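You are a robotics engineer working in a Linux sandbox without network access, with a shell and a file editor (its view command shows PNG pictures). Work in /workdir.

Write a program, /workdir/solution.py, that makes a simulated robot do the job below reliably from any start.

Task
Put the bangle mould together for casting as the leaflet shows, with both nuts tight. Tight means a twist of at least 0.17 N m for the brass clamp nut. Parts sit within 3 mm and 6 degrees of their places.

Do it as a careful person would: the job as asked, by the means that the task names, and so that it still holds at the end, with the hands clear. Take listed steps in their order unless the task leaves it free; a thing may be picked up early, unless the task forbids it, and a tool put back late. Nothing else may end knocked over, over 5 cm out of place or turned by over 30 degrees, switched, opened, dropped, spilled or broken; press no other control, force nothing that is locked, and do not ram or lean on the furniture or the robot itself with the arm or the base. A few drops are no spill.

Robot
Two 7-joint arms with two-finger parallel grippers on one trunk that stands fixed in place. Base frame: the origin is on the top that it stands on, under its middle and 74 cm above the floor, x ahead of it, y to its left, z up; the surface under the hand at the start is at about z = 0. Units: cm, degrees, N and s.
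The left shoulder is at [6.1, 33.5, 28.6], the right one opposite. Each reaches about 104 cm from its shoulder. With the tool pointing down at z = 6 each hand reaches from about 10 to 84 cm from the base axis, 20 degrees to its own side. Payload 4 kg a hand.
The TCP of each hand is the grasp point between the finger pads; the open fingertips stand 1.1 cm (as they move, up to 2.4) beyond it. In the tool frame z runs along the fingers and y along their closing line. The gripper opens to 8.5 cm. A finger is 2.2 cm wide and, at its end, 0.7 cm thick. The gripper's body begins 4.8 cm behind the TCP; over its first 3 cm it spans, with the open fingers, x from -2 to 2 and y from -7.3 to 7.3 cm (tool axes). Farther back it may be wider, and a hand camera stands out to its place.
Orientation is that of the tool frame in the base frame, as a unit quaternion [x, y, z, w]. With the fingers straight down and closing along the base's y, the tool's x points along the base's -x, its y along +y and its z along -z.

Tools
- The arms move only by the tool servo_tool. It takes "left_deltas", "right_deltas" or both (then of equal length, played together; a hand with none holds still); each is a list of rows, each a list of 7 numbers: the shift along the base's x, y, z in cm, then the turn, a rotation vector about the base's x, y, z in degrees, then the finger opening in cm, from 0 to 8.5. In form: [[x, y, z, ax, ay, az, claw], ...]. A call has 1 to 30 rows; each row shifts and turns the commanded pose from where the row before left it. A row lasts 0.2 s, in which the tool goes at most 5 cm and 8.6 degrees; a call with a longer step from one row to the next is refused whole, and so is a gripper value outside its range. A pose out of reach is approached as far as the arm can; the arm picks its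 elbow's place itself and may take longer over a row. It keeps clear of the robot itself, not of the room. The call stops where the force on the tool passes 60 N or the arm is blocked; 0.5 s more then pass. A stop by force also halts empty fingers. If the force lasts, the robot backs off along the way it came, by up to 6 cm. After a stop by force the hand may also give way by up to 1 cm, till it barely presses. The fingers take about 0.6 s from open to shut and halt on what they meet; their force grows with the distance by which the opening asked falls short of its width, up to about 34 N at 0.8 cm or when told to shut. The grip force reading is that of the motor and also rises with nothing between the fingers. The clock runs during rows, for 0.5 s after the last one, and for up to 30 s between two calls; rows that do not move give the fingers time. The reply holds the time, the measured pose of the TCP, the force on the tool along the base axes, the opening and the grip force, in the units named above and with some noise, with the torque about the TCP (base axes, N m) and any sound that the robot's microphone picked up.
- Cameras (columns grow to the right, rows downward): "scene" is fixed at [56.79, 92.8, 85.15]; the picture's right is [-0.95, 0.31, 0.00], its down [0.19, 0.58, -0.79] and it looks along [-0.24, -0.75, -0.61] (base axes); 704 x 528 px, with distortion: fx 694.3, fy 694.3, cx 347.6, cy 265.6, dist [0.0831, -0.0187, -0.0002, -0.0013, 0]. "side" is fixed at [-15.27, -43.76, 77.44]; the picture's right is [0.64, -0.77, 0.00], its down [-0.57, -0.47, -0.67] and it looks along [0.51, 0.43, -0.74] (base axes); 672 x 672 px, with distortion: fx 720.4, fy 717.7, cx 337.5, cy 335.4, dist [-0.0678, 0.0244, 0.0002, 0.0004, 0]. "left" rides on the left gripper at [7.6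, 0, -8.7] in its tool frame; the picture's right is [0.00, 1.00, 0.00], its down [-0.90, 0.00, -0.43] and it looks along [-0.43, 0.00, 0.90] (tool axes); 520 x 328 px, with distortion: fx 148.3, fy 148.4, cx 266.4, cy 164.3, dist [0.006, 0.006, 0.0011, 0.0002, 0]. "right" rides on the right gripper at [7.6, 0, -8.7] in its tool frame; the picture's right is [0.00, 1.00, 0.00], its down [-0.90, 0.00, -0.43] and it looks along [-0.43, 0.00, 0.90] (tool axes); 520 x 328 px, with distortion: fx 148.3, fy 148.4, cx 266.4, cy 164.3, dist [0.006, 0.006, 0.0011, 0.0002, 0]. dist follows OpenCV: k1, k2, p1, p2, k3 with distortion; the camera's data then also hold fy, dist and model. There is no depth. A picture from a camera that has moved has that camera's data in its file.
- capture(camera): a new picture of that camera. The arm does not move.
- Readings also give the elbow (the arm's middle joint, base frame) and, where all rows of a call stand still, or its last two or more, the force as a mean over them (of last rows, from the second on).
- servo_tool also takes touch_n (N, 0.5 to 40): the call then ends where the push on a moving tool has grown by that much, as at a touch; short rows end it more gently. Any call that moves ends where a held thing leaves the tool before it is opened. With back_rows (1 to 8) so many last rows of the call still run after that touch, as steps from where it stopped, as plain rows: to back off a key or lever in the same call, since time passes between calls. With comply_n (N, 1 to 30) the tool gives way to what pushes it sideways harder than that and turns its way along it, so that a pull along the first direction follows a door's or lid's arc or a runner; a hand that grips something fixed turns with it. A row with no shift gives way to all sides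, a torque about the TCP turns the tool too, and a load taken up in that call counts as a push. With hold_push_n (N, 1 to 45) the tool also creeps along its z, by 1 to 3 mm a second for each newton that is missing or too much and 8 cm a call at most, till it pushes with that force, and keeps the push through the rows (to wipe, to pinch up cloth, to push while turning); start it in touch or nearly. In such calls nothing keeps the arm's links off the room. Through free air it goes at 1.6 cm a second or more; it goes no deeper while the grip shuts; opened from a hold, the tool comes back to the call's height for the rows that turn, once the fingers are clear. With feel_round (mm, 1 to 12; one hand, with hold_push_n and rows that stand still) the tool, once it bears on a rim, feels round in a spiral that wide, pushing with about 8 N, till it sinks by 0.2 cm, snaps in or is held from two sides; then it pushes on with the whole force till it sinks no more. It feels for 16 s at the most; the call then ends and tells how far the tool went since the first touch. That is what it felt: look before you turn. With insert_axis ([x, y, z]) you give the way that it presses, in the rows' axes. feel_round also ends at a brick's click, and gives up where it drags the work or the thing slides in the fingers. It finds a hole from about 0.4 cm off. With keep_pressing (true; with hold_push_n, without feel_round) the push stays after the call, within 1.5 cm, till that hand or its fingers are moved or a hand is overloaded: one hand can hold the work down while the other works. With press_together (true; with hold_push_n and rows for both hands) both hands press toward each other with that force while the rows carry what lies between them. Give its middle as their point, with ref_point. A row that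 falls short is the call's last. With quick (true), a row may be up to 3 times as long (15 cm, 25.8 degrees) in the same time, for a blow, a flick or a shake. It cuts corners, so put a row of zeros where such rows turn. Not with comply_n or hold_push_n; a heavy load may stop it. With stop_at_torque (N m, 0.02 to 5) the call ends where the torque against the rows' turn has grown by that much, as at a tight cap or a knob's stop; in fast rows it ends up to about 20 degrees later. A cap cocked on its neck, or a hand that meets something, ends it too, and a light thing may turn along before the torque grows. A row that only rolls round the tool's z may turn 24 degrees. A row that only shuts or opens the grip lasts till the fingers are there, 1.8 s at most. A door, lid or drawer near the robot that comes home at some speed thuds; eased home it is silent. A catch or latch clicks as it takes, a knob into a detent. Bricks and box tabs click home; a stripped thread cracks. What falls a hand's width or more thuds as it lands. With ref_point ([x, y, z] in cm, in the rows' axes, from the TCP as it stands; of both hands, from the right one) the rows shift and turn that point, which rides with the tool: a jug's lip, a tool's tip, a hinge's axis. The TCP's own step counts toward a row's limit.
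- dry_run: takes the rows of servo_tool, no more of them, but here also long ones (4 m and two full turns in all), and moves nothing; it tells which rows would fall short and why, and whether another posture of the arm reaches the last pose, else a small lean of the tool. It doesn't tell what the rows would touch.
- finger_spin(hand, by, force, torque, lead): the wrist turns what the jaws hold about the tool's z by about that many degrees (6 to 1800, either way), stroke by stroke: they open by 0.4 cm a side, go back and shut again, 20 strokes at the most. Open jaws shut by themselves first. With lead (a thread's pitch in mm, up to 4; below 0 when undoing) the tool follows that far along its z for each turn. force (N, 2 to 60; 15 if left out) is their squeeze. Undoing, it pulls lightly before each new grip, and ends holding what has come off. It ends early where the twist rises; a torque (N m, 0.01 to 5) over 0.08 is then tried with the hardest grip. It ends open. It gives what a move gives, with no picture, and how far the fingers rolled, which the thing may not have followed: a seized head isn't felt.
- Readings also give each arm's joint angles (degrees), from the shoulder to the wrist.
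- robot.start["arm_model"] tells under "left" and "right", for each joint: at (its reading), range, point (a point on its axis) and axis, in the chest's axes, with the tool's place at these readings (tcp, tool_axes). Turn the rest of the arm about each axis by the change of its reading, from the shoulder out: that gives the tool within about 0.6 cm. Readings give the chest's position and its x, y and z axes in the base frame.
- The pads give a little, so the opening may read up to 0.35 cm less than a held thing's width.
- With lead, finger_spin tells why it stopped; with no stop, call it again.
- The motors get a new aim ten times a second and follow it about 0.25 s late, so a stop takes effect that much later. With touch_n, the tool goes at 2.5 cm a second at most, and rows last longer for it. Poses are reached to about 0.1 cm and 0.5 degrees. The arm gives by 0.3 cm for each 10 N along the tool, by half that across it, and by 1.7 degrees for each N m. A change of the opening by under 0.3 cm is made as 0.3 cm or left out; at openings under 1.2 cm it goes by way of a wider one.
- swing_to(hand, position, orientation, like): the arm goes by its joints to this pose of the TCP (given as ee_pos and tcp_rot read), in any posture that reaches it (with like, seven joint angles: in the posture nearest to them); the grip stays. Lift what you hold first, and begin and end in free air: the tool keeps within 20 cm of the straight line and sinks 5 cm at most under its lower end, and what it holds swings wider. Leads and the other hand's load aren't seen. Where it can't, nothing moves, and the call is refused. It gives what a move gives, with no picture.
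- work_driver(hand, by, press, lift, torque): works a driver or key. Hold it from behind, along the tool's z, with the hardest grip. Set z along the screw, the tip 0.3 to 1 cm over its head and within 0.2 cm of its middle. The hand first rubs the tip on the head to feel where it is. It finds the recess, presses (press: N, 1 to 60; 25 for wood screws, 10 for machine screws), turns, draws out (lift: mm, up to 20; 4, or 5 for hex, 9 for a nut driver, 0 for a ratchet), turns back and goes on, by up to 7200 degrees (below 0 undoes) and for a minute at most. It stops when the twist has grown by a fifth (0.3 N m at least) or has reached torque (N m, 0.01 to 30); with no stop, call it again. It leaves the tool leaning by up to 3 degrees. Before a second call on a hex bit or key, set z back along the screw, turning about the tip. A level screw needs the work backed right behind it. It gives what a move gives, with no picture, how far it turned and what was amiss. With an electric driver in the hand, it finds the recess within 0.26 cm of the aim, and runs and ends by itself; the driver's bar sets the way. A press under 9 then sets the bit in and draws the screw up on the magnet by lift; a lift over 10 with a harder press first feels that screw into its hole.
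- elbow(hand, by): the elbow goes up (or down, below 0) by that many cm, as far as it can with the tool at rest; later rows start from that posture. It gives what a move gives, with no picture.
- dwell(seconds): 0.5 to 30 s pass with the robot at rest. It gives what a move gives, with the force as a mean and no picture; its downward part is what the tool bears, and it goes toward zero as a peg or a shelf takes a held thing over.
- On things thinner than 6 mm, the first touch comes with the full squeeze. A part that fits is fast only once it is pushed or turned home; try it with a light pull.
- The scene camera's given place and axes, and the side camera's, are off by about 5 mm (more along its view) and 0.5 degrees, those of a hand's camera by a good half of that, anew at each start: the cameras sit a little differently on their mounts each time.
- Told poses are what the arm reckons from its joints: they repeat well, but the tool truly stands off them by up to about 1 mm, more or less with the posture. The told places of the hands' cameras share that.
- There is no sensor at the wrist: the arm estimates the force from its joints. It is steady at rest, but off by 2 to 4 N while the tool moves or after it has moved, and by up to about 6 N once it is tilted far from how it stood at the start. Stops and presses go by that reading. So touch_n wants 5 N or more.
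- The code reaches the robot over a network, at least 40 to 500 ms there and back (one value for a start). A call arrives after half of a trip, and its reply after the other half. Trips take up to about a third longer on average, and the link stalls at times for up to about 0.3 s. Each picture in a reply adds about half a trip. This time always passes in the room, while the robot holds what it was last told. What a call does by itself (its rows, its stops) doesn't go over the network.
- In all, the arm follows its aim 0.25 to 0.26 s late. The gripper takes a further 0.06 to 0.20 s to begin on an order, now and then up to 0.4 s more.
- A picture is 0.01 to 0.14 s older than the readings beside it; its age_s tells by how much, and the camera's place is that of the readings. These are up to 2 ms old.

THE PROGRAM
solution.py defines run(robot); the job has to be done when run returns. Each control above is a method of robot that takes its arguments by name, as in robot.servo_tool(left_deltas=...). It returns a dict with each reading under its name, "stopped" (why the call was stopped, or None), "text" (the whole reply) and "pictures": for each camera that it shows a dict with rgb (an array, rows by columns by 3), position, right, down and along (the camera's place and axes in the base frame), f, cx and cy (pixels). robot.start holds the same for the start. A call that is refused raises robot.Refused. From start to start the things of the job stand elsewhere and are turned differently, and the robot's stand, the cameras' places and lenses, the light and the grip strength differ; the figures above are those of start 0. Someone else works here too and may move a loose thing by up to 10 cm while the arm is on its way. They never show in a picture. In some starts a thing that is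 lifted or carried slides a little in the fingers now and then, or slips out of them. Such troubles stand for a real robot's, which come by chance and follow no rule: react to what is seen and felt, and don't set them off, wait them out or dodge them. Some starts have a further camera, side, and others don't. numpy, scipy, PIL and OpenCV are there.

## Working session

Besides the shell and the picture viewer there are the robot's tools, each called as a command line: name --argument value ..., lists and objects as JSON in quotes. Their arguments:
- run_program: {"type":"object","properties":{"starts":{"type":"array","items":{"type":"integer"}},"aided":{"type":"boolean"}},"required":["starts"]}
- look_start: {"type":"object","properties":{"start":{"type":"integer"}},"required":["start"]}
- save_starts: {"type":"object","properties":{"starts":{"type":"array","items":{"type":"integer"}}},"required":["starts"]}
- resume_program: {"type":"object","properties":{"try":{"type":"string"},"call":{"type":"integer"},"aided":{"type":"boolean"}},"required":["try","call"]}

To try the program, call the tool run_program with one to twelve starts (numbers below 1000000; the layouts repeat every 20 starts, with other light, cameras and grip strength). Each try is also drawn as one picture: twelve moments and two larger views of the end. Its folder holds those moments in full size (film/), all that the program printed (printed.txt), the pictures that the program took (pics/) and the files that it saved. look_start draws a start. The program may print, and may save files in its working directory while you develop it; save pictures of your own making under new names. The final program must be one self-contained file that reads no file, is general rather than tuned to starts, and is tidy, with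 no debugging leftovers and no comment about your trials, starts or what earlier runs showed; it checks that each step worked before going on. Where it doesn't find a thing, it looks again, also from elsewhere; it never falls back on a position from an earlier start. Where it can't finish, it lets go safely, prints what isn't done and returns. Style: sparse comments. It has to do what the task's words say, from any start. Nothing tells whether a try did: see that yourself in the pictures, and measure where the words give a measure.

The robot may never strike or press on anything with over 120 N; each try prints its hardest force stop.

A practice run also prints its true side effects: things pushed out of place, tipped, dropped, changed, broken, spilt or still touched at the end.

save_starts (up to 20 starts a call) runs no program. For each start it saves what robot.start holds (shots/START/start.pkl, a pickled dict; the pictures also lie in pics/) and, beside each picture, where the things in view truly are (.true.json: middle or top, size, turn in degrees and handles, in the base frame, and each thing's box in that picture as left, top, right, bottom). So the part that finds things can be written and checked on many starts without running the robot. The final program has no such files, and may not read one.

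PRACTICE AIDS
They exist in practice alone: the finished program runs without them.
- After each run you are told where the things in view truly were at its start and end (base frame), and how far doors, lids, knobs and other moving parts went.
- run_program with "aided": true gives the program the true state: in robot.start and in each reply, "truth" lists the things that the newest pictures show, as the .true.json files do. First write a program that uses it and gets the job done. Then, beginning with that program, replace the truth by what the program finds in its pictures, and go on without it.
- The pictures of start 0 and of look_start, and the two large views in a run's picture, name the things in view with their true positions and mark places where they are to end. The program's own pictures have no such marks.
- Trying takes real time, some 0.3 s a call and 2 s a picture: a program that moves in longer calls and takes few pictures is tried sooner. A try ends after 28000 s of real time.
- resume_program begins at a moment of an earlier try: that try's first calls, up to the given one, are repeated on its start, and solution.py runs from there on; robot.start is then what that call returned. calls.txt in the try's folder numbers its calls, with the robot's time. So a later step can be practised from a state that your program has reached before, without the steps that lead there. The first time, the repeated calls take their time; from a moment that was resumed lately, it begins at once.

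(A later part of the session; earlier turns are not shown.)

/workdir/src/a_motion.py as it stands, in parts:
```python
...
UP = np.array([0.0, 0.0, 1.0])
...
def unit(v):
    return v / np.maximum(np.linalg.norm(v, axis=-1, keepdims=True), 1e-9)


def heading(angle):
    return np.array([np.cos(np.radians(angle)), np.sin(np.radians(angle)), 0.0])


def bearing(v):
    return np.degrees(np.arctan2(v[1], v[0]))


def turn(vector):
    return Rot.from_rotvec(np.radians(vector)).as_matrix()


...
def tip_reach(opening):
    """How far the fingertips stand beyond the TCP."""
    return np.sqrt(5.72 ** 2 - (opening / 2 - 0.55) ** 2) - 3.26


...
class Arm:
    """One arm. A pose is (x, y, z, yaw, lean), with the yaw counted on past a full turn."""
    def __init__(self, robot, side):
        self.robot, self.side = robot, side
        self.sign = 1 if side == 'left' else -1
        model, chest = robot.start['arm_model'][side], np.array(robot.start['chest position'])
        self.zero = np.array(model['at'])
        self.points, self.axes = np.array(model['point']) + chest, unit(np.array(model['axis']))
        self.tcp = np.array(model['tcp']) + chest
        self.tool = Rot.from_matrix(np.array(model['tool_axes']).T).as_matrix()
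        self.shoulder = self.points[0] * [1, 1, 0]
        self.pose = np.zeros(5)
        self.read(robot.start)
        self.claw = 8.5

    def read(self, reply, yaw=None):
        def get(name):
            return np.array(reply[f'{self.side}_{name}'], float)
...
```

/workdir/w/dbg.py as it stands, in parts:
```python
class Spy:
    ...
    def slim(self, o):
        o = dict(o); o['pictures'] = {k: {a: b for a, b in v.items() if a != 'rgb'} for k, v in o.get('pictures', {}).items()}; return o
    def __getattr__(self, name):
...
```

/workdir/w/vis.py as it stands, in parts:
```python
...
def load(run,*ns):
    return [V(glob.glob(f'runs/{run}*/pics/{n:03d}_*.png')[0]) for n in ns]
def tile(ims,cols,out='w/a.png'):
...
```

View /workdir/w/a.png

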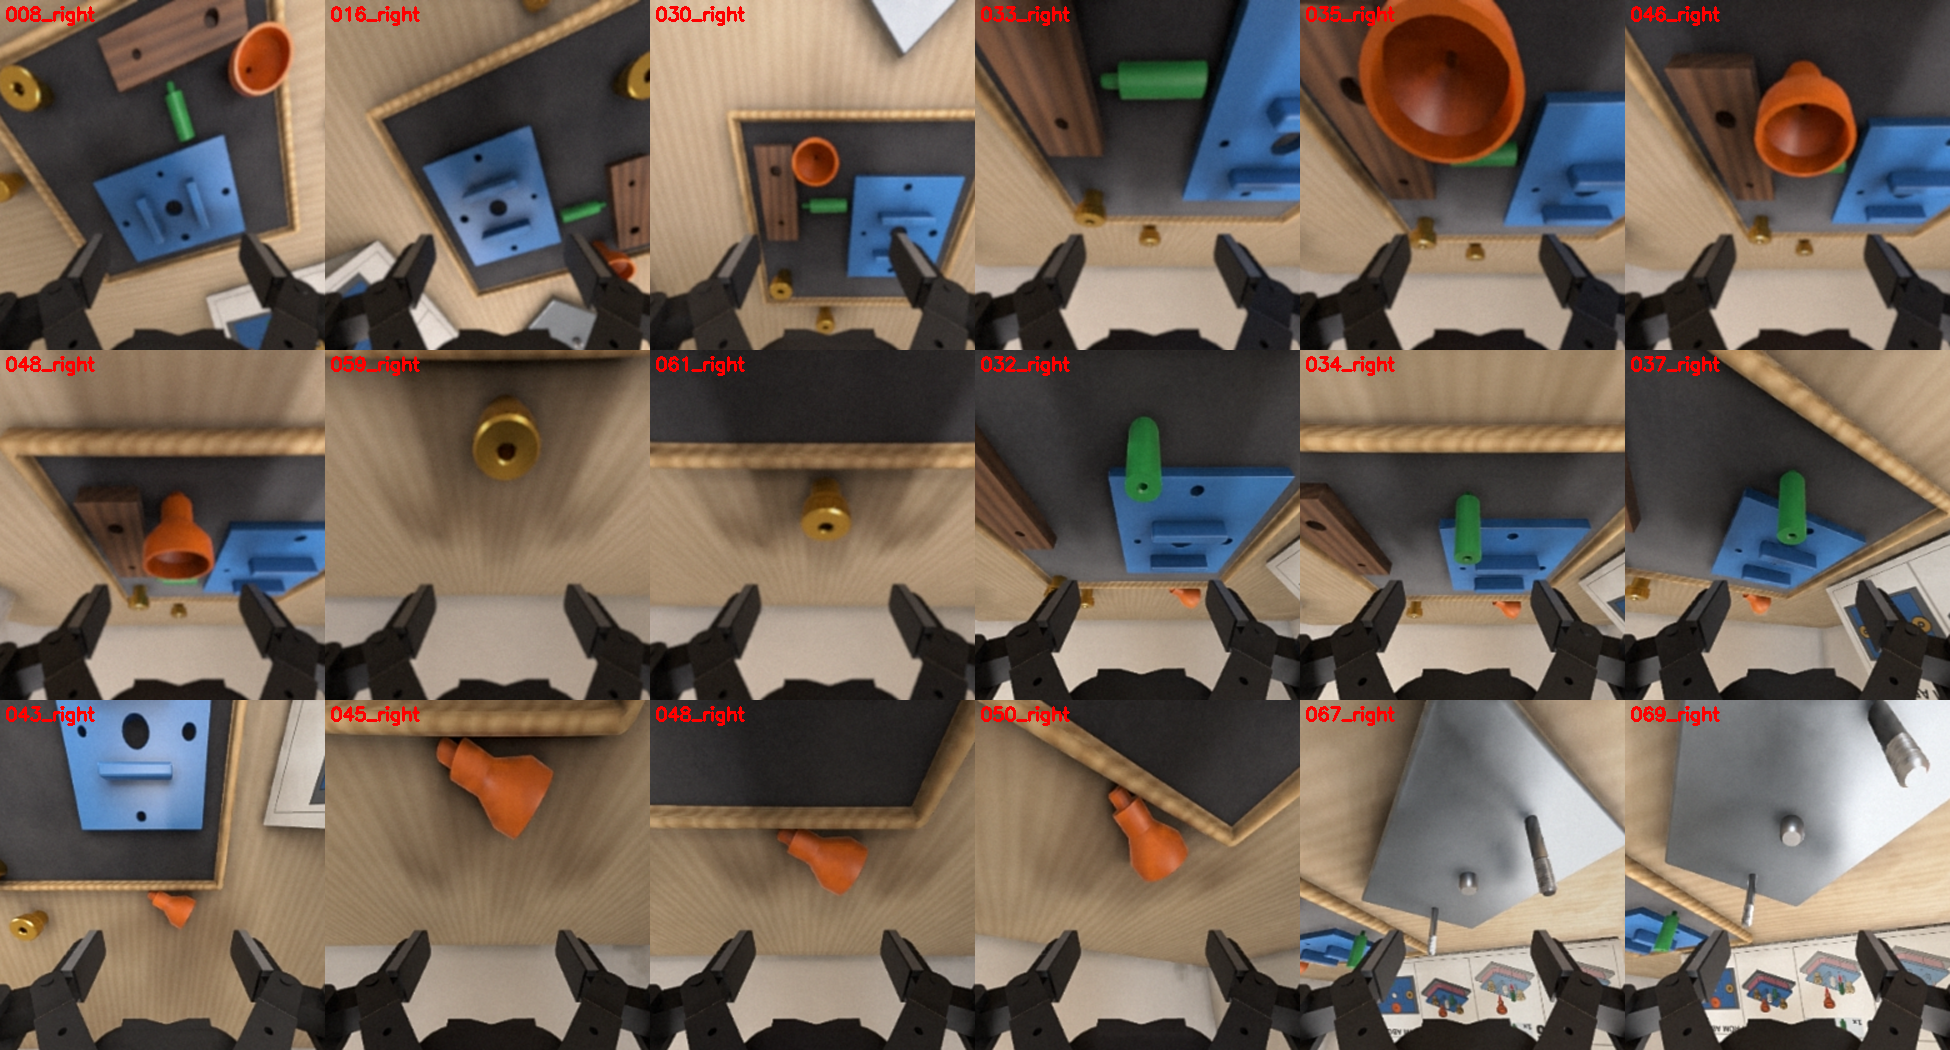

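```bash
cd /workdir; cat > src/b_vision.py <<'E'


# ---------------------------------------------------------------- cameras

CAMERA_AT = np.array([7.62, 0.0, -8.65])
CAMERA_AXES = turn([0, -25.5, 0]) @ turn([0, 0, 90])


def box(xs, ys, zs):
    return np.array([(x, y, z) for x in xs for y in ys for z in zs], float)


class View:
    """A picture of a hand camera, with the tool's pose when it was taken."""

    def __init__(self, arm, picture):
        self.arm, self.tool_p, self.opening = arm, arm.p, arm.opening
        told = np.array([picture[k] for k in ('right', 'down', 'along')], float).T
        self.tool_R = Rot.from_matrix(told @ CAMERA_AXES.T).as_matrix()
        self.rgb = np.asarray(picture['rgb'], np.float32)
        self.focal = np.array([picture['f'], picture.get('fy', picture['f'])], float)
        self.centre = np.array([picture['cx'], picture['cy']], float)
        self.dist = np.array(picture.get('dist', np.zeros(5)), float)
        self.clear = ~self.hand()

    def camera(self, mount=None):
        mount = self.arm.mount if mount is None else mount
        return (self.tool_p + self.tool_R @ (CAMERA_AT + mount[:3]), self.tool_R @ turn(mount[3:]) @ CAMERA_AXES)

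    def project(self, points, mount=None):
        eye, axes = self.camera(mount)
        local = (points - eye) @ axes
        flat = np.clip(local[..., :2] / np.maximum(local[..., 2:], 0.01), -4, 4)
        x, y, (k1, k2, p1, p2, k3) = flat[..., 0], flat[..., 1], self.dist
        r = x * x + y * y
        k = 1 + r * (k1 + r * (k2 + r * k3))
        return self.centre + self.focal * np.stack([x * k + 2 * p1 * x * y + p2 * (r + 2 * x * x),
                                                    y * k + 2 * p2 * x * y + p1 * (r + 2 * y * y)], -1)

    def at_height(self, pixels, z):
        flat = cv2.undistortPoints(((np.reshape(pixels, (-1, 1, 2)) - self.centre) / self.focal),
                                   np.eye(3), self.dist)[:, 0]
        eye, axes = self.camera()
        rays = np.c_[flat, np.ones(len(flat))] @ axes.T
        return eye + rays * ((z - eye[2]) / np.minimum(rays[:, 2], -0.01))[:, None]

    def paint(self, hulls, grow=0):
        mask = np.zeros(self.rgb.shape[:2], np.uint8)
        for hull in hulls:
            pixels = np.round(self.project(hull) * 8).astype(np.int32)
            cv2.fillConvexPoly(mask, cv2.convexHull(pixels), 1, shift=3)
        return cv2.dilate(mask, cv2.getStructuringElement(cv2.MORPH_ELLIPSE, (2 * grow + 1,) * 2)) > 0

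    def hand(self):
        """Where the gripper covers the picture."""
        half, tip = self.opening / 2, tip_reach(self.opening)
        hulls = [box((-2, 2), (-4, 4), (-8, -4.9))]
        for s in (-1, 1):
            hulls += [np.r_[box((-1.1, 1.1), (s * half, s * (half + 0.7)), (tip,)),
                            box((-1.1, 1.1), (s * half, s * (half + 1.45)), (tip - 0.8, tip - 3.8))],
                      np.r_[box((-1.4, 1.4), (s * half, s * (half + 2.4)), (tip - 3.9,)),
                            box((-2, 2), (s * 0.5, s * 7.3), (-7.5,))]]
        hulls = [self.tool_p + hull @ self.tool_R.T for hull in hulls]
        return self.paint(hulls, 2 if self.arm.calibrated else 14)

    def sample(self, image, pixels):
        pixels = np.asarray(pixels, np.float32)
        grid = pixels.reshape(-1, 1, 2) if pixels.ndim == 2 else pixels
        values = cv2.remap(image.astype(np.float32), grid, None, cv2.INTER_LINEAR)
        return values.reshape(pixels.shape[:-1] + image.shape[2:])

    def edges(self, points, tangents, reach):
        """The picture's edges next to the projected points: places, normals and which were found."""
        pixels = self.project(points)
        along = unit(self.project(points + 0.01 * tangents) - pixels)
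        normals = along[:, ::-1] * [1, -1]
        offsets = np.arange(-reach - 2, reach + 2.01, 0.25)
        lines = pixels[:, None] + normals[:, None] * offsets[:, None]
        profile = np.mean([self.sample(self.rgb, lines + k * along[:, None]) for k in (-0.7, 0, 0.7)], 0)
        slope = 4 * np.linalg.norm(gaussian_filter1d(profile, 2.5, axis=1, order=1), axis=2)
        open_ = self.sample(self.clear, lines) > 0.99
        peak = (slope >= np.roll(slope, 1, 1)) & (slope > np.roll(slope, -1, 1)) & (abs(offsets) <= reach) & open_
        row, best = np.arange(len(pixels)), (peak * slope * np.exp(-(offsets / reach) ** 2)).argmax(1)
        before, top, after = slope[row, best - 1], slope[row, best], slope[row, best + 1]
        shift = offsets[best] + 0.125 * (before - after) / np.minimum(before - 2 * top + after, -1e-6)
        seen = self.sample(self.clear, pixels) > 0.99
        return pixels + normals * shift[:, None], normals, seen & peak[row, best] & (top > 4), seen


# ---------------------------------------------------------------- shapes

def line(a, b, trim=0.25):
    a, b = np.array(a, float), np.array(b, float)
    length = np.linalg.norm(b - a)
    steps = np.linspace(trim, length - trim, max(2, int(length / 0.35)))
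    return a + unit(b - a) * steps[:, None], np.tile(unit(b - a), (len(steps), 1))


def arc(centre, radius, count, start=0, end=360):
    angles = np.radians(start + (end - start) * (np.arange(count) + 0.5) / count)
    c, s = np.cos(angles), np.sin(angles)
    return centre + radius * np.c_[c, s, 0 * c], np.c_[-s, c, 0 * c]


def joined(curves):
    return tuple(np.concatenate(part) for part in zip(*curves))


def rectangle(a, b, z):
    corners = [(a, -b, z), (a, b, z), (-a, b, z), (-a, -b, z)]
    return [line(corners[i - 1], corners[i], 0.4) for i in range(4)]


class Flat:
    """A part that is known by the edges of its top face."""

    def __init__(self, curves):
        self.points, self.tangents = joined(curves)

    def outline(self, eye):
        return self.points, self.tangents


class Turned:
    """A part that is round about its z, from (radius, z) pairs; rings are edges on top faces."""

    def __init__(self, profile, rings=()):
        self.radii, self.levels = np.array(profile, float).T
        self.rings, self.height = rings, self.levels[-1]

    def covers(self, eye, points, before=False):
        """Whether the sight lines through the points meet the part."""
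        rays = unit(points - eye)
        span = np.hypot(self.height, 2 * self.radii.max())
        depth = np.linspace(-span, -0.15 if before else span, 160)
        path = points[:, None] + rays[:, None] * depth[:, None]
        radius = np.interp(path[..., 2], self.levels, self.radii, left=-1, right=-1)
        return (np.hypot(path[..., 0], path[..., 1]) < radius).any(1)

    def outline(self, eye):
        curves = [arc([0, 0, z], r, int(14 + 14 * r)) for r, z in zip(self.radii, self.levels)]
        for r0, z0, r1, z1 in zip(self.radii, self.levels, self.radii[1:], self.levels[1:]):
            if z1 - z0 > 0.3:
                cosine = (r0 + (r1 - r0) * (eye[2] - z0) / (z1 - z0)) / max(np.hypot(*eye[:2]), 1e-6)
                for side in (-1, 1) if abs(cosine) < 0.98 else ():
                    out = heading(bearing(eye) + side * np.degrees(np.arccos(cosine)))
                    a, b = r0 * out + z0 * UP, r1 * out + z1 * UP
                    steps = np.linspace(0.15, 0.85, int((z1 - z0) / 0.2) + 1)[:, None]
                    curves.append((a + (b - a) * steps, np.tile(unit(b - a), (len(steps), 1))))
        points, tangents = joined(curves)
        across = 0.05 * unit(np.cross(tangents, points - eye))
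        keep = ~(self.covers(eye, points + across) & self.covers(eye, points - across))
        curves = [(points[keep], tangents[keep])]
        for r, z in self.rings:
            if unit(eye - z * UP)[2] > 0.45:
                points, tangents = arc([0, 0, z], r, int(14 + 14 * r))
                keep = ~self.covers(eye, points + 0.02 * UP, before=True)
                curves.append((points[keep], tangents[keep]))
        return joined(curves)


class Body:
    """A shape at a pose, with the freedom (cm, degrees, along the given axes) that a fit leaves it."""

    def __init__(self, shape, p, R, freedom=(2, 2, 0, 0, 0, 20), axes=None):
        self.shape, self.p, self.R = shape, np.array(p, float), np.array(R, float)
        self.freedom, self.axes = np.array(freedom, float), np.eye(3) if axes is None else axes
        self.pivot, self.match, self.seen = np.zeros(3), 0.0, 0.0

    @property
    def yaw(self):
        return bearing(self.R[:, 0])

    def at(self, point):
        return self.p + np.asarray(point, float) @ self.R.T

    def moved(self, change):
        R = turn(self.axes @ change[3:]) @ self.R
        return self.at(self.pivot) + self.axes @ change[:3] - R @ self.pivot, R


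def fit(bodies, views, reaches=(6, 4, 3, 2, 2), calibrate=False):
    """Shift the bodies (and the camera's mount) till their edges lie on those of the pictures."""
    arm = views[0].arm
    spread = np.concatenate([b.freedom for b in bodies] + [np.array([1, 1, 1, 0.5, 0.5, 0.5]) * calibrate])
    free, state, mount = np.flatnonzero(spread), np.zeros(len(spread)), arm.mount

    def misses(state, k, view, points, targets, normals):
        p, R = bodies[k].moved(state[6 * k:6 * k + 6])
        seen_from = view.arm.mount if view.arm is not arm else mount + state[-6:]
        return ((view.project(p + points @ R.T, seen_from) - targets) * normals).sum(1)

    for reach in reaches:
        pairs, totals = [], np.zeros((len(bodies), 2))
        for k, body in enumerate(bodies):
            p, R = body.moved(state[6 * k:6 * k + 6])
            for view in views:
                points, tangents = body.shape.outline((view.camera()[0] - p) @ R)
                targets, normals, found, seen = view.edges(p + points @ R.T, tangents @ R.T, reach)
                totals[k] += seen.sum(), len(seen)
                if found.any():
                    pairs.append((k, view, points[found], targets[found], normals[found]))
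        slopes = []
        for pair in pairs:
            base, slope = misses(state, *pair), np.zeros((len(pair[2]), len(state)))
            for i in free[(free // 6 == pair[0]) | (free >= len(state) - 6)]:
                slope[:, i] = (misses(state + 1e-3 * np.eye(len(state))[i], *pair) - base) / 1e-3
            slopes.append(slope[:, free])
        for _ in range(4 if pairs else 0):
            miss, slope = np.concatenate([misses(state, *pair) for pair in pairs]), np.concatenate(slopes)
            weight = 2 / (1 + (miss / max(0.35, reach / 5)) ** 2)
            state[free] -= np.linalg.solve(slope.T @ (slope * weight[:, None]) + np.diag(spread[free] ** -2.0),
                                           slope.T @ (weight * miss) + state[free] / spread[free] ** 2)
        arm.mount = mount + state[-6:]
    hits = np.zeros(len(bodies))
    for pair in pairs:
        hits[pair[0]] += np.exp(-0.5 * (misses(state, *pair) / 0.6) ** 2).sum()
    for k, body in enumerate(bodies):
        body.p, body.R = body.moved(state[6 * k:6 * k + 6])
        body.match, body.seen = hits[k] / max(totals[k, 0], 8), totals[k, 0] / totals[k, 1]
E
cat > w/off.py <<'E'
import sys,glob,pickle,json,types
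exec(open('src/a_motion.py').read());exec(open('src/b_vision.py').read())
np.set_printoptions(suppress=True,precision=3,linewidth=170)
def load(run,campos=0):
    d=glob.glob(f'runs/{run}*')[0] if '_' not in run else 'runs/'+run
    log=pickle.load(open(d+'/log.pkl','rb'))
    rob=types.SimpleNamespace(start=log[0][2]);arms={}
    for h in('left','right'):
        a=arms[h]=Arm(rob,h);a.mount=np.zeros(6);a.calibrated=False
    files=[f for f in sorted(glob.glob(d+'/pics/*.png'),key=lambda f:int(f.split('/')[-1].split('_')[0])) if '/000_' not in f];V=[]
    for i,(name,kw,o) in enumerate(log[1:],1):
        if 't' in o:
            for a in arms.values(): a.read(o)
        for cam,pic in o['pictures'].items():
            f=files.pop(0)
            if cam in arms:
                pic=dict(pic,rgb=cv2.imread(f)[...,::-1]);v=View(arms[cam],pic);v.name=f'{i}';v.call=i;v.truth=o.get('truth');v.pic=pic
                v.tool_p=v.tool_p+campos*(pic['position']-v.tool_R@CAMERA_AT-v.tool_p);V.append(v)
    return arms,V,log
def draw(v,bodies,sc=3,crop=None,hand=False):
    im=v.rgb[...,::-1].astype(np.uint8).copy()
    if hand: im[~v.clear]=im[~v.clear]//2+np.array([90,0,0],np.uint8)
    im=cv2.resize(im,None,fx=sc,fy=sc,interpolation=cv2.INTER_CUBIC);U=[]
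    for b in bodies:
        P,T=b.shape.outline((v.camera()[0]-b.p)@b.R);uv=(v.project(b.at(P))+.5)*sc-.5;U.append(uv)
        for u in uv: cv2.circle(im,tuple(np.round(u*16).astype(int).tolist()),14,(255,0,255) if len(U)%2 else (255,255,0),-1,cv2.LINE_AA,4)
    if crop:
        c=(np.vstack(U).min(0)+np.vstack(U).max(0))/2;im=cv2.getRectSubPix(im,(crop,crop),(float(round(c[0])),float(round(c[1]))))
    cv2.putText(im,v.name,(3,14),0,.5,(0,0,255),1);return im
def rect(v,o,ex,ey,w,h,ppc=60,grid=1):
    a=np.arange(-w/2,w/2,1/ppc);b=np.arange(h/2,-h/2,-1/ppc);A,B=np.meshgrid(a,b)
    uv=v.project(np.array(o,float)+A[...,None]*np.array(ex)+B[...,None]*np.array(ey)).astype(np.float32)
    im=np.clip(cv2.remap(v.rgb,uv,None,cv2.INTER_CUBIC),0,255)[...,::-1].astype(np.uint8).copy()
    if grid:
        for i in np.arange(-20,20,grid):
            for j in np.arange(-20,20,grid):
                cv2.drawMarker(im,(int(round((i+w/2)*ppc)),int(round((h/2-j)*ppc))),(255,255,0) if i and j else (255,0,255),cv2.MARKER_CROSS,5,1)
    cv2.putText(im,v.name,(3,14),0,.5,(0,0,255),1);return im
def sidev(v,o,axis,w,h,ppc=80,grid=.5):
    axis=np.array(axis,float);ex=unit(np.cross(o-v.camera()[0],axis));return rect(v,o,ex,axis,w,h,ppc,grid)
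def tile(ims,cols,out='w/a.png'):
    H=max(i.shape[0] for i in ims);W=max(i.shape[1] for i in ims)
    ims=[cv2.copyMakeBorder(i,0,H-i.shape[0],0,W-i.shape[1],0) for i in ims]
    while len(ims)%cols: ims.append(ims[0]*0)
    cv2.imwrite(out,np.vstack([np.hstack(ims[i:i+cols]) for i in range(0,len(ims),cols)]))
E
cat > w/t7.py <<'E'
exec(open('w/off.py').read())
PL=Flat(rectangle(5.8,4.7,0)+[arc([0,0,0],.8,16),arc([4.9,0,0],.3,10),arc([-4.9,0,0],.3,10),arc([0,3.45,0],.36,10),arc([0,-3.43,0],.22,10)])
for run,c in(('005_start3',[39.8,-25,1.1]),('005_start14',[39.8,-20,1.1])):
  for cp in(-1,0,1,2):
    arms,V,log=load(run,cp);b=Body(PL,c,turn([0,0,-90]),(1,1,0,0,0,5))
    fit([b],V[:4],(12,10,8,6,4,3,2,2),True)
    m0=arms['right'].mount.copy()
    b.freedom[2]=.5
    fit([b],V[:8],(3,2,2),True)
    print(run,cp,m0,arms['right'].mount,b.p,b.yaw,b.match)
    o=[]
    for v in V[:8]:
        k=Body(PL,b.p,b.R,(1,1,1,0,0,5));fit([k],[v],(3,2,2));o.append(np.r_[k.p-b.p,k.yaw-b.yaw,k.match])
    print(np.array(o).T if cp in(0,1) else '',np.std(o,0))
E
time python3 w/t7.py
```

```text
005_start3 -1 [-0.12  -0.225  0.198  0.025  0.049 -0.008] [-0.089 -0.312 -0.069 -0.159 -0.082 -0.243] [ 39.887 -25.03    1.376] -89.61330176978319 0.9307002032921264
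 [0.012 0.025 0.052 0.046 0.008]
005_start3 0 [-0.129 -0.216  0.091  0.051  0.043  0.016] [-0.098 -0.269 -0.078 -0.062 -0.083 -0.126] [ 39.818 -25.011   1.29 ] -89.72585977086092 0.9533812876041454
[[ 0.002 -0.02   0.007  0.009  0.014 -0.003  0.001  0.006]
 [ 0.018 -0.015 -0.007 -0.002  0.027  0.013 -0.014 -0.001]
 [-0.023  0.006  0.005  0.004  0.105 -0.02  -0.044  0.011]
 [-0.047 -0.013  0.001 -0.04   0.087  0.029 -0.007 -0.016]
 [ 0.964  0.972  0.973  0.974  0.958  0.972  0.98   0.954]] [0.01  0.014 0.042 0.04  0.008]
005_start3 1 [-0.139 -0.218 -0.007  0.014  0.025  0.057] [-0.116 -0.227 -0.091  0.028 -0.06  -0.007] [ 39.75  -24.991   1.205] -89.83586400440737 0.954117039062812
[[ 0.001 -0.015 -0.004  0.012  0.022 -0.002  0.001  0.002]
 [ 0.006  0.021 -0.013  0.009  0.024  0.009 -0.018 -0.016]
 [-0.021  0.007 -0.014 -0.006  0.105 -0.002 -0.002 -0.003]
 [-0.039 -0.013  0.006 -0.037  0.089  0.029  0.04  -0.045]
 [ 0.964  0.971  0.976  0.972  0.957  0.972  0.98   0.952]] [0.01  0.015 0.037 0.044 0.009]
005_start3 2 [-0.141 -0.235 -0.095 -0.074 -0.023  0.084] [-0.125 -0.186 -0.096  0.108 -0.061  0.116] [ 39.681 -24.972   1.117] -89.95500129256183 0.9349115568173063
 [0.013 0.027 0.042 0.052 0.008]
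005_start14 -1 [-0.12   0.185 -0.122 -0.109 -0.054 -0.158] [-0.086  0.144 -0.53  -0.182 -0.179 -0.285] [ 39.75  -19.969   1.524] -89.76499306237831 0.9081749754739229
 [0.012 0.022 0.036 0.032 0.018]
005_start14 0 [-0.167  0.166 -0.214 -0.197  0.012 -0.068] [-0.138  0.119 -0.512 -0.334 -0.086 -0.132] [ 39.81  -19.995   1.412] -89.93076870434285 0.9298427542955754
[[ 0.012  0.003  0.012 -0.021  0.005 -0.005 -0.005  0.004]
 [-0.034  0.018 -0.002  0.009  0.012  0.009 -0.016 -0.003]
 [-0.009  0.003  0.004  0.01   0.042 -0.021 -0.03   0.012]
 [-0.055  0.004 -0.009 -0.046  0.049  0.036 -0.001  0.042]
 [ 0.935  0.942  0.939  0.944  0.98   0.945  0.941  0.914]] [0.01  0.016 0.021 0.036 0.017]
005_start14 1 [-0.207  0.138 -0.298 -0.325  0.047  0.028] [-0.189  0.093 -0.49  -0.487  0.003  0.022] [ 39.869 -20.021   1.3  ] -90.09147084676398 0.9263957242162032
[[ 0.014  0.022  0.012 -0.021 -0.001 -0.013 -0.001  0.003]
 [-0.018  0.026  0.018 -0.     0.01   0.002 -0.015 -0.01 ]
 [-0.009  0.005  0.019 -0.016  0.025  0.018 -0.022 -0.003]
 [-0.075  0.002 -0.033 -0.048  0.045  0.033 -0.04   0.09 ]
 [ 0.934  0.942  0.939  0.942  0.981  0.945  0.942  0.915]] [0.013 0.015 0.016 0.052 0.017]
005_start14 2 [-0.247  0.121 -0.383 -0.392  0.085  0.085] [-0.242  0.065 -0.472 -0.642  0.098  0.172] [ 39.928 -20.046   1.188] -90.24247100455881 0.9008858200717881
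 [0.019 0.02  0.029 0.072 0.017]
real	0m7.641s
user	0m6.035s
sys	0m0.217s
```

```bash
cd /workdir; cat > w/t8.py <<'E'
exec(open('w/off.py').read())
PL=Flat(rectangle(5.8,4.7,0)+[arc([0,0,0],.8,16),arc([4.9,0,0],.3,10),arc([-4.9,0,0],.3,10),arc([0,3.45,0],.36,10),arc([0,-3.43,0],.22,10)])
D={}
for run,c in(('005_start3',[39.8,-25,1.3]),('005_start14',[39.8,-20,1.3])):
    arms,V,log=load(run);b=Body(PL,c,turn([0,0,-90]),(1,1,0,0,0,5))
    fit([b],V[:4],(12,10,8,6,4,3,2,2),True);fit([b],V[:8],(3,2,2),True);D[run]=V;print(arms['right'].mount)
    arms['right'].calibrated=True
    for v in V: v.clear=~v.hand()
A,B=D.values()
if __name__=='__main__':
  ax=np.array([np.sin(np.radians(75))*np.cos(np.radians(-20)),np.sin(np.radians(75))*np.sin(np.radians(-20)),np.cos(np.radians(75))])
  ims=[sidev(A[9],np.array([32.4,-22,1.1]),[1,0,0],4,6,90),sidev(B[13],np.array([41.9,-32.4,1.1]),ax,4,6,90),sidev(A[14],np.array([31.7,-17.2,2.6]),UP,4,6,90),sidev(A[18],np.array([32.6,-38,1.3]),UP,4,6,90),sidev(A[12],np.array([27.8,-31.1,1.8]),UP,4,6,90)]
  h=heading(126)
  ims+=[sidev(B[20],np.array([31.1,2.7,2.5])+4.9*h,UP,4,6,90),sidev(B[20],np.array([31.1,2.7,2.5])-4.9*h,UP,4,6,90),sidev(B[21],np.array([31.1,2.7,2.5])+4.9*h,UP,4,6,90),sidev(B[21],np.array([31.1,2.7,2.5]),UP,4,6,90),sidev(B[10],np.array([36.9,-12.2,2.5]),UP,4,6,90)]
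  ims+=[draw(A[0],[],1,hand=True)[:,80:440]]
  tile(ims,5)
E
time python3 w/t8.py
```

```text
[-0.101 -0.269 -0.088 -0.059 -0.075 -0.134]
[-0.132  0.14  -0.406 -0.317 -0.099 -0.016]
real	0m2.978s
user	0m2.462s
sys	0m0.351s
```

View /workdir/w/a.png

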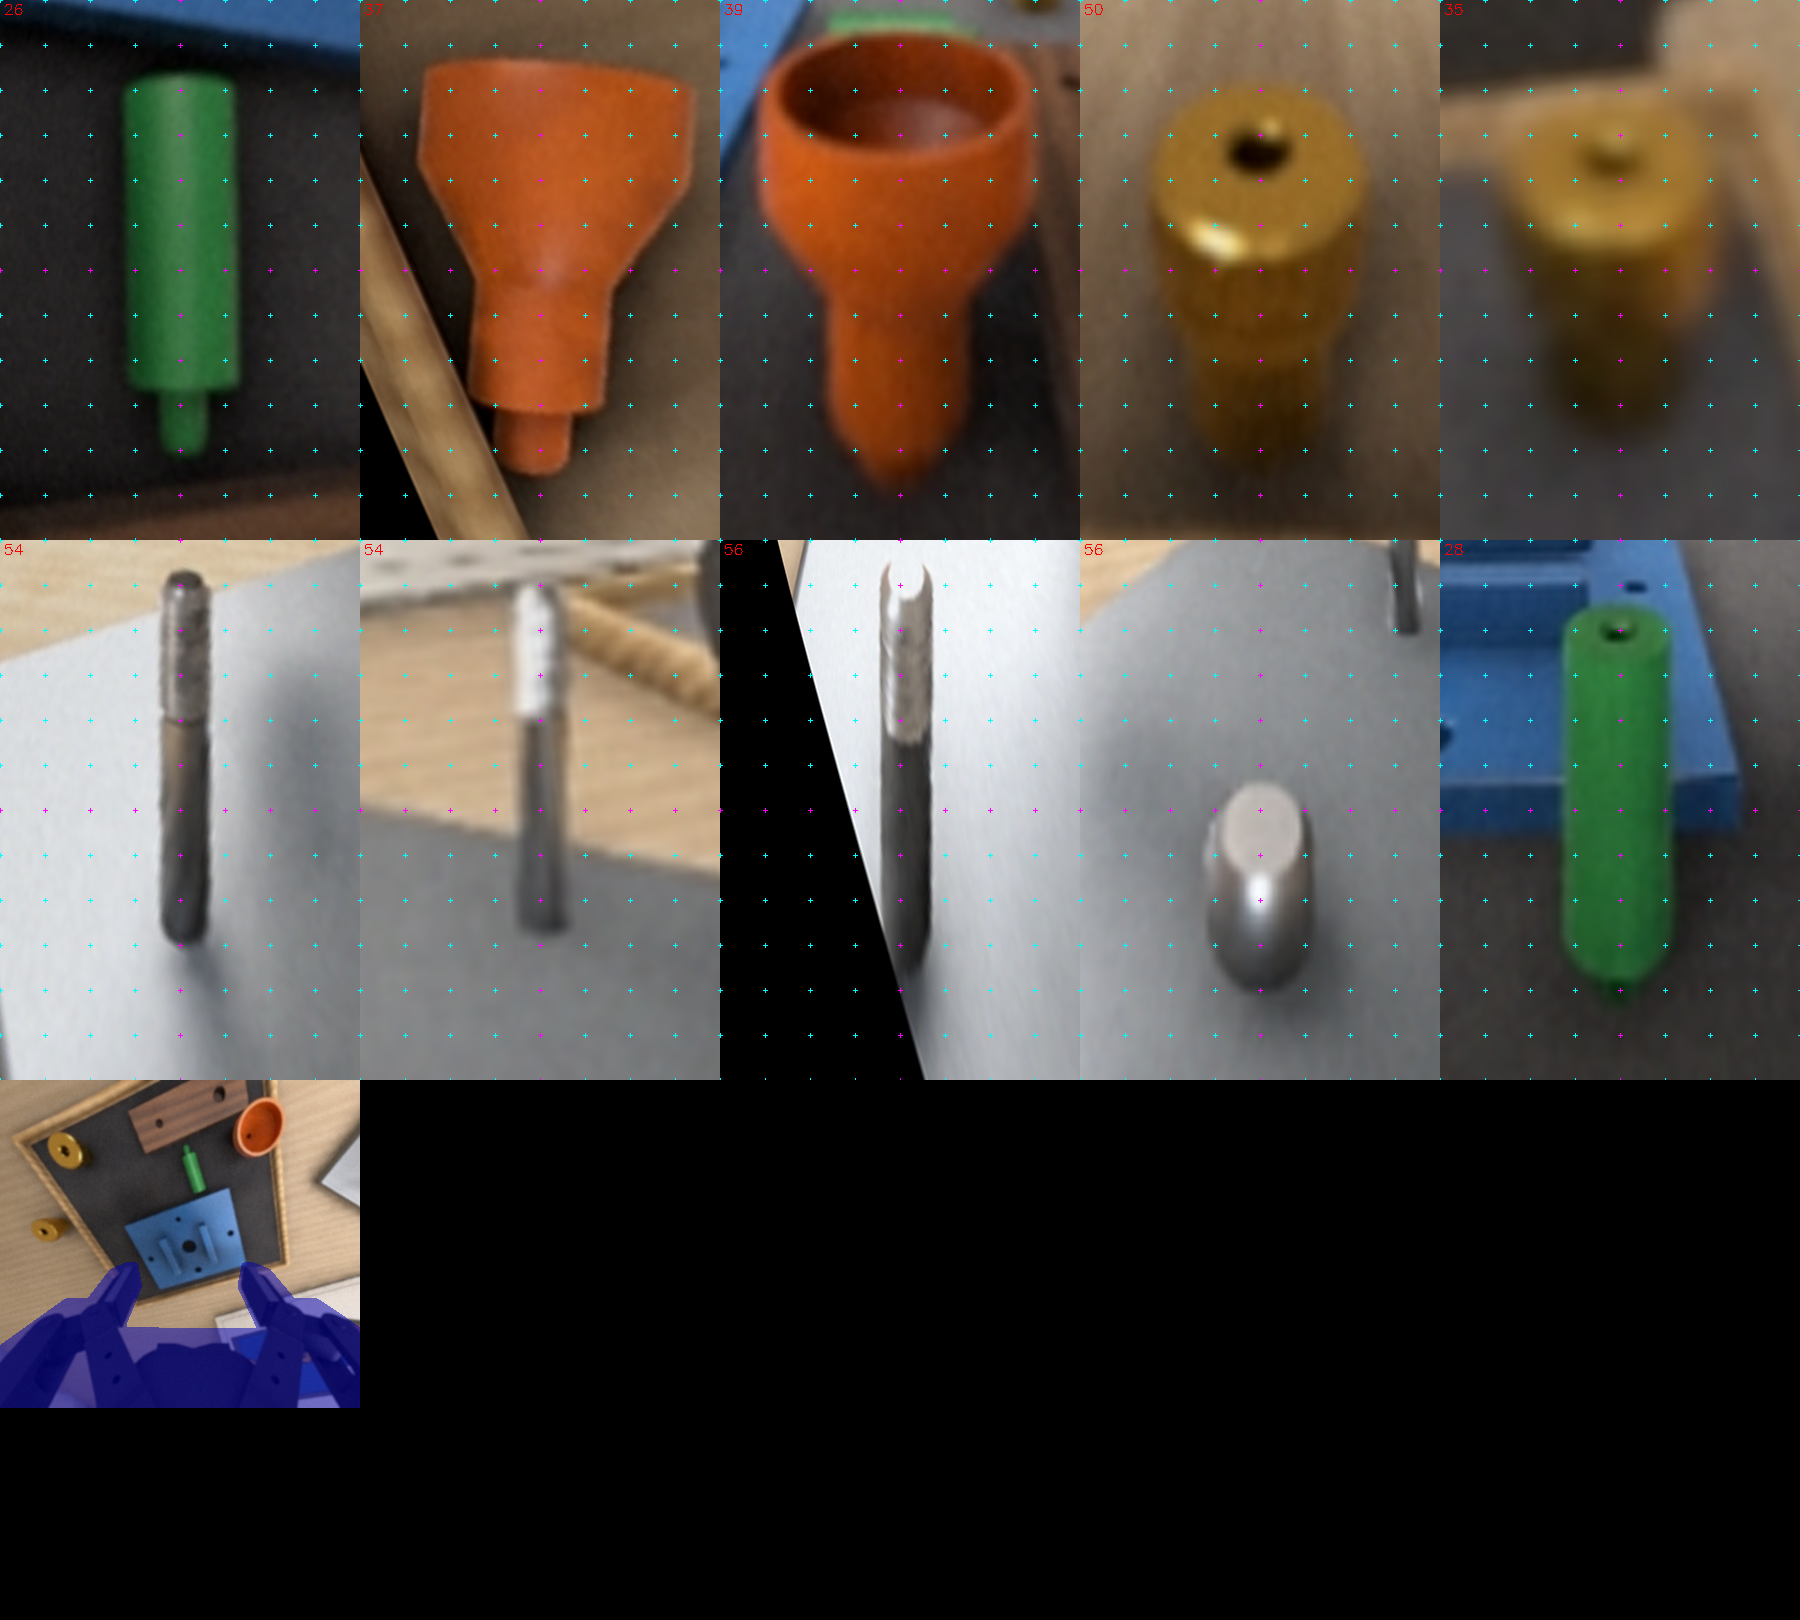

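```bash
cd /workdir; python3 - <<'E'
import re
s=open('src/b_vision.py').read()
s=s.replace("def edges(self, points, tangents, reach):","def edges(self, points, tangents, reach, channels):")
s=s.replace("gaussian_filter1d(profile, 2.5","gaussian_filter1d(profile @ channels.T, 2.5")
s=s.replace("tangents @ R.T, reach)","tangents @ R.T, reach, body.shape.channels)")
s=s.replace("""    def __init__(self, curves):
        self.points""","""    channels = np.eye(3)

    def __init__(self, curves):
        self.points""")
s=s.replace("""    def __init__(self, profile, rings=()):""","""    channels = np.eye(3)

    def __init__(self, profile, rings=()):""")
open('src/b_vision.py','w').write(s)
E
cat > w/t9.py <<'E'
__name__='x';exec(open('w/t8.py').read())
from scipy.optimize import minimize
class Base(Flat):
    def __init__(s,a,b,z,inside): s.a,s.b,s.z,s.inside=a,b,z,inside
    def outline(s,e):
        L=rectangle(s.a,s.b,s.z);k=[e[1]>-s.b,e[0]<s.a,e[1]<s.b,e[0]>-s.a];k=k[3:]+k[:3];k=[e[0]<s.a,]*0+k
        out=[]
        for l in L:
            m=l[0].mean(0);n=unit(m*[1,1,0])
            if not s.inside or (e-m)@n<0: out.append(l)
        return joined(out)
for ch,nm in((np.eye(3),'rgb'),(np.array([[1,0,-1.]]),'r-b'),(np.array([[1,-.35,-.65]]),'mix')):
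  for ins in(0,1):
    sh=Base(7,5.2,1.05,ins);sh.channels=ch;o=[]
    for v in B[16:20]:
        b=Body(sh,[31.1,2.7,0],turn([0,0,126]),(1,1,0,0,0,5));fit([b],[v],(4,3,2,2));o.append([*b.p[:2],b.yaw,b.match])
    b=Body(sh,[31.1,2.7,0],turn([0,0,126]),(1,1,1,0,0,5));fit([b],B[16:20],(4,3,2,2))
    print(nm,ins,np.std(o,0),np.mean(o,0),b.p,b.match)
def tune(make,x0,bodies,names):
    def cost(x):
        c=0
        for b,vs in bodies:
            b.shape=make(x)
            for v in vs:
                P,T=b.shape.outline((v.camera()[0]-b.p)@b.R);t,n,f,s=v.edges(b.at(P),T@b.R.T,3,b.shape.channels)
                r=((v.project(b.at(P))-t)*n).sum(1);c+=np.mean(np.where(f,np.log1p((r/.6)**2),2.5)[s])
        return c
    x=np.array(x0,float)
    for it in range(3):
        for b,vs in bodies: b.shape=make(x);fit([b],vs,(4,3,2))
        for i in range(len(x)):
            d=np.array([-.1,-.05,-.02,0,.02,.05,.1])/(1+(it==2));x[i]+=d[np.argmin([cost(x+np.eye(len(x))[i]*k) for k in d])]
    print(dict(zip(names.split(),x.round(3).tolist())),[(b.p,b.R[:,2],round(b.match,2)) for b,_ in bodies])
    return [draw(v,[b],5,300) for b,vs in bodies for v in vs]
ims=[]
mk=lambda x:Turned([(x[0]-.04,0),(x[0],.05),(x[0],x[1]),(x[2],x[1]+.001),(x[2],4)])
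ims+=tune(mk,[.25,.7,.6],[(Body(None,[30.4,-22,1.1],turn([0,90,0]),(.5,.5,.2,0,3,10)),[A[8],A[9],A[0]]),(Body(None,[36.9,-12.2,.5],np.eye(3),(.5,.5,.05,0,0,0)),B[8:12])],'rs hs R')
mk=lambda x:Turned([(x[0]-.05,0),(x[0],.07),(x[0],x[1]),(x[2],x[1]+.001),(x[2],x[3]),(x[4],x[5]),(x[4],4.2)],[(x[6],4.2)])
R=turn([0,0,-25])@turn([0,75,0])
ims+=tune(mk,[.4,.7,.75,2,1.5,3.3,1.32],[(Body(None,np.array([41.9,-32.4,1.1])-2.1*R[:,2],R,(.5,.5,.3,5,5,10)),B[12:16]),(Body(None,[31.7,-17.2,.5],np.eye(3),(.5,.5,.1,0,0,0)),[A[8],A[12],A[14],A[0]])],'rs hs rn hn R hf ri')
mk=lambda x:Turned([(x[0],0),(x[0],x[1]),(x[2],x[1]+.1),(x[2],x[3]),(x[4],2.6)],[(x[5],2.6)])
ims+=tune(mk,[.75,1.2,1.18,2.45,1.05,.33],[(Body(None,[32.6,-38,0],np.eye(3),(.5,.5,.1,0,0,0)),A[16:19]),(Body(None,[27.8,-31.1,.5],np.eye(3),(.5,.5,.1,0,0,0)),[A[0],A[1],A[16]])],'rb hb R hc rt rh')
tile(ims,6)
E
time python3 w/t9.py
```

```text
[-0.101 -0.269 -0.088 -0.059 -0.075 -0.133]
[-0.132  0.14  -0.406 -0.317 -0.099 -0.016]
rgb 0 [0.129 0.09  0.031 0.074] [ 31.129   2.733 125.71    0.747] [31.103  2.653  0.018] 0.6753690244444671
rgb 1 [0.104 0.09  0.125 0.089] [ 31.079   2.696 125.637   0.773] [31.099  2.65   0.017] 0.7024700028927414
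r-b 0 [0.04  0.017 0.063 0.02 ] [ 31.119   2.693 125.66    0.913] [31.115  2.693 -0.023] 0.8522104939134549
r-b 1 [0.039 0.018 0.092 0.019] [ 31.114   2.689 125.6     0.934] [31.121  2.696 -0.021] 0.8543642552068192
mix 0 [0.041 0.018 0.054 0.02 ] [ 31.119   2.692 125.656   0.908] [31.115  2.692 -0.025] 0.8499367915782683
mix 1 [0.04  0.018 0.088 0.02 ] [ 31.114   2.688 125.603   0.931] [31.121  2.695 -0.023] 0.8520584545209108
{'rs': 0.24, 'hs': 0.72, 'R': 0.6} [(array([ 30.404, -22.001,   1.22 ]), array([ 0.999, -0.001, -0.041]), np.float64(0.77)), (array([ 36.937, -12.224,   0.521]), array([0., 0., 1.]), np.float64(0.85))]
{'rs': 0.41, 'hs': 0.745, 'rn': 0.77, 'hn': 2.01, 'R': 1.52, 'hf': 3.22, 'ri': 1.29} [(array([ 40.023, -31.548,   0.545]), array([ 0.873, -0.413,  0.259]), np.float64(0.64)), (array([ 31.734, -17.252,   0.444]), array([0., 0., 1.]), np.float64(0.78))]
{'rb': 0.78, 'hb': 1.375, 'R': 1.18, 'hc': 2.515, 'rt': 1.08, 'rh': 0.3} [(array([ 32.616, -38.065,   0.002]), array([0., 0., 1.]), np.float64(0.61)), (array([ 27.852, -31.212,   0.37 ]), array([0., 0., 1.]), np.float64(0.61))]
real	0m22.119s
user	0m18.973s
sys	0m0.348s
```

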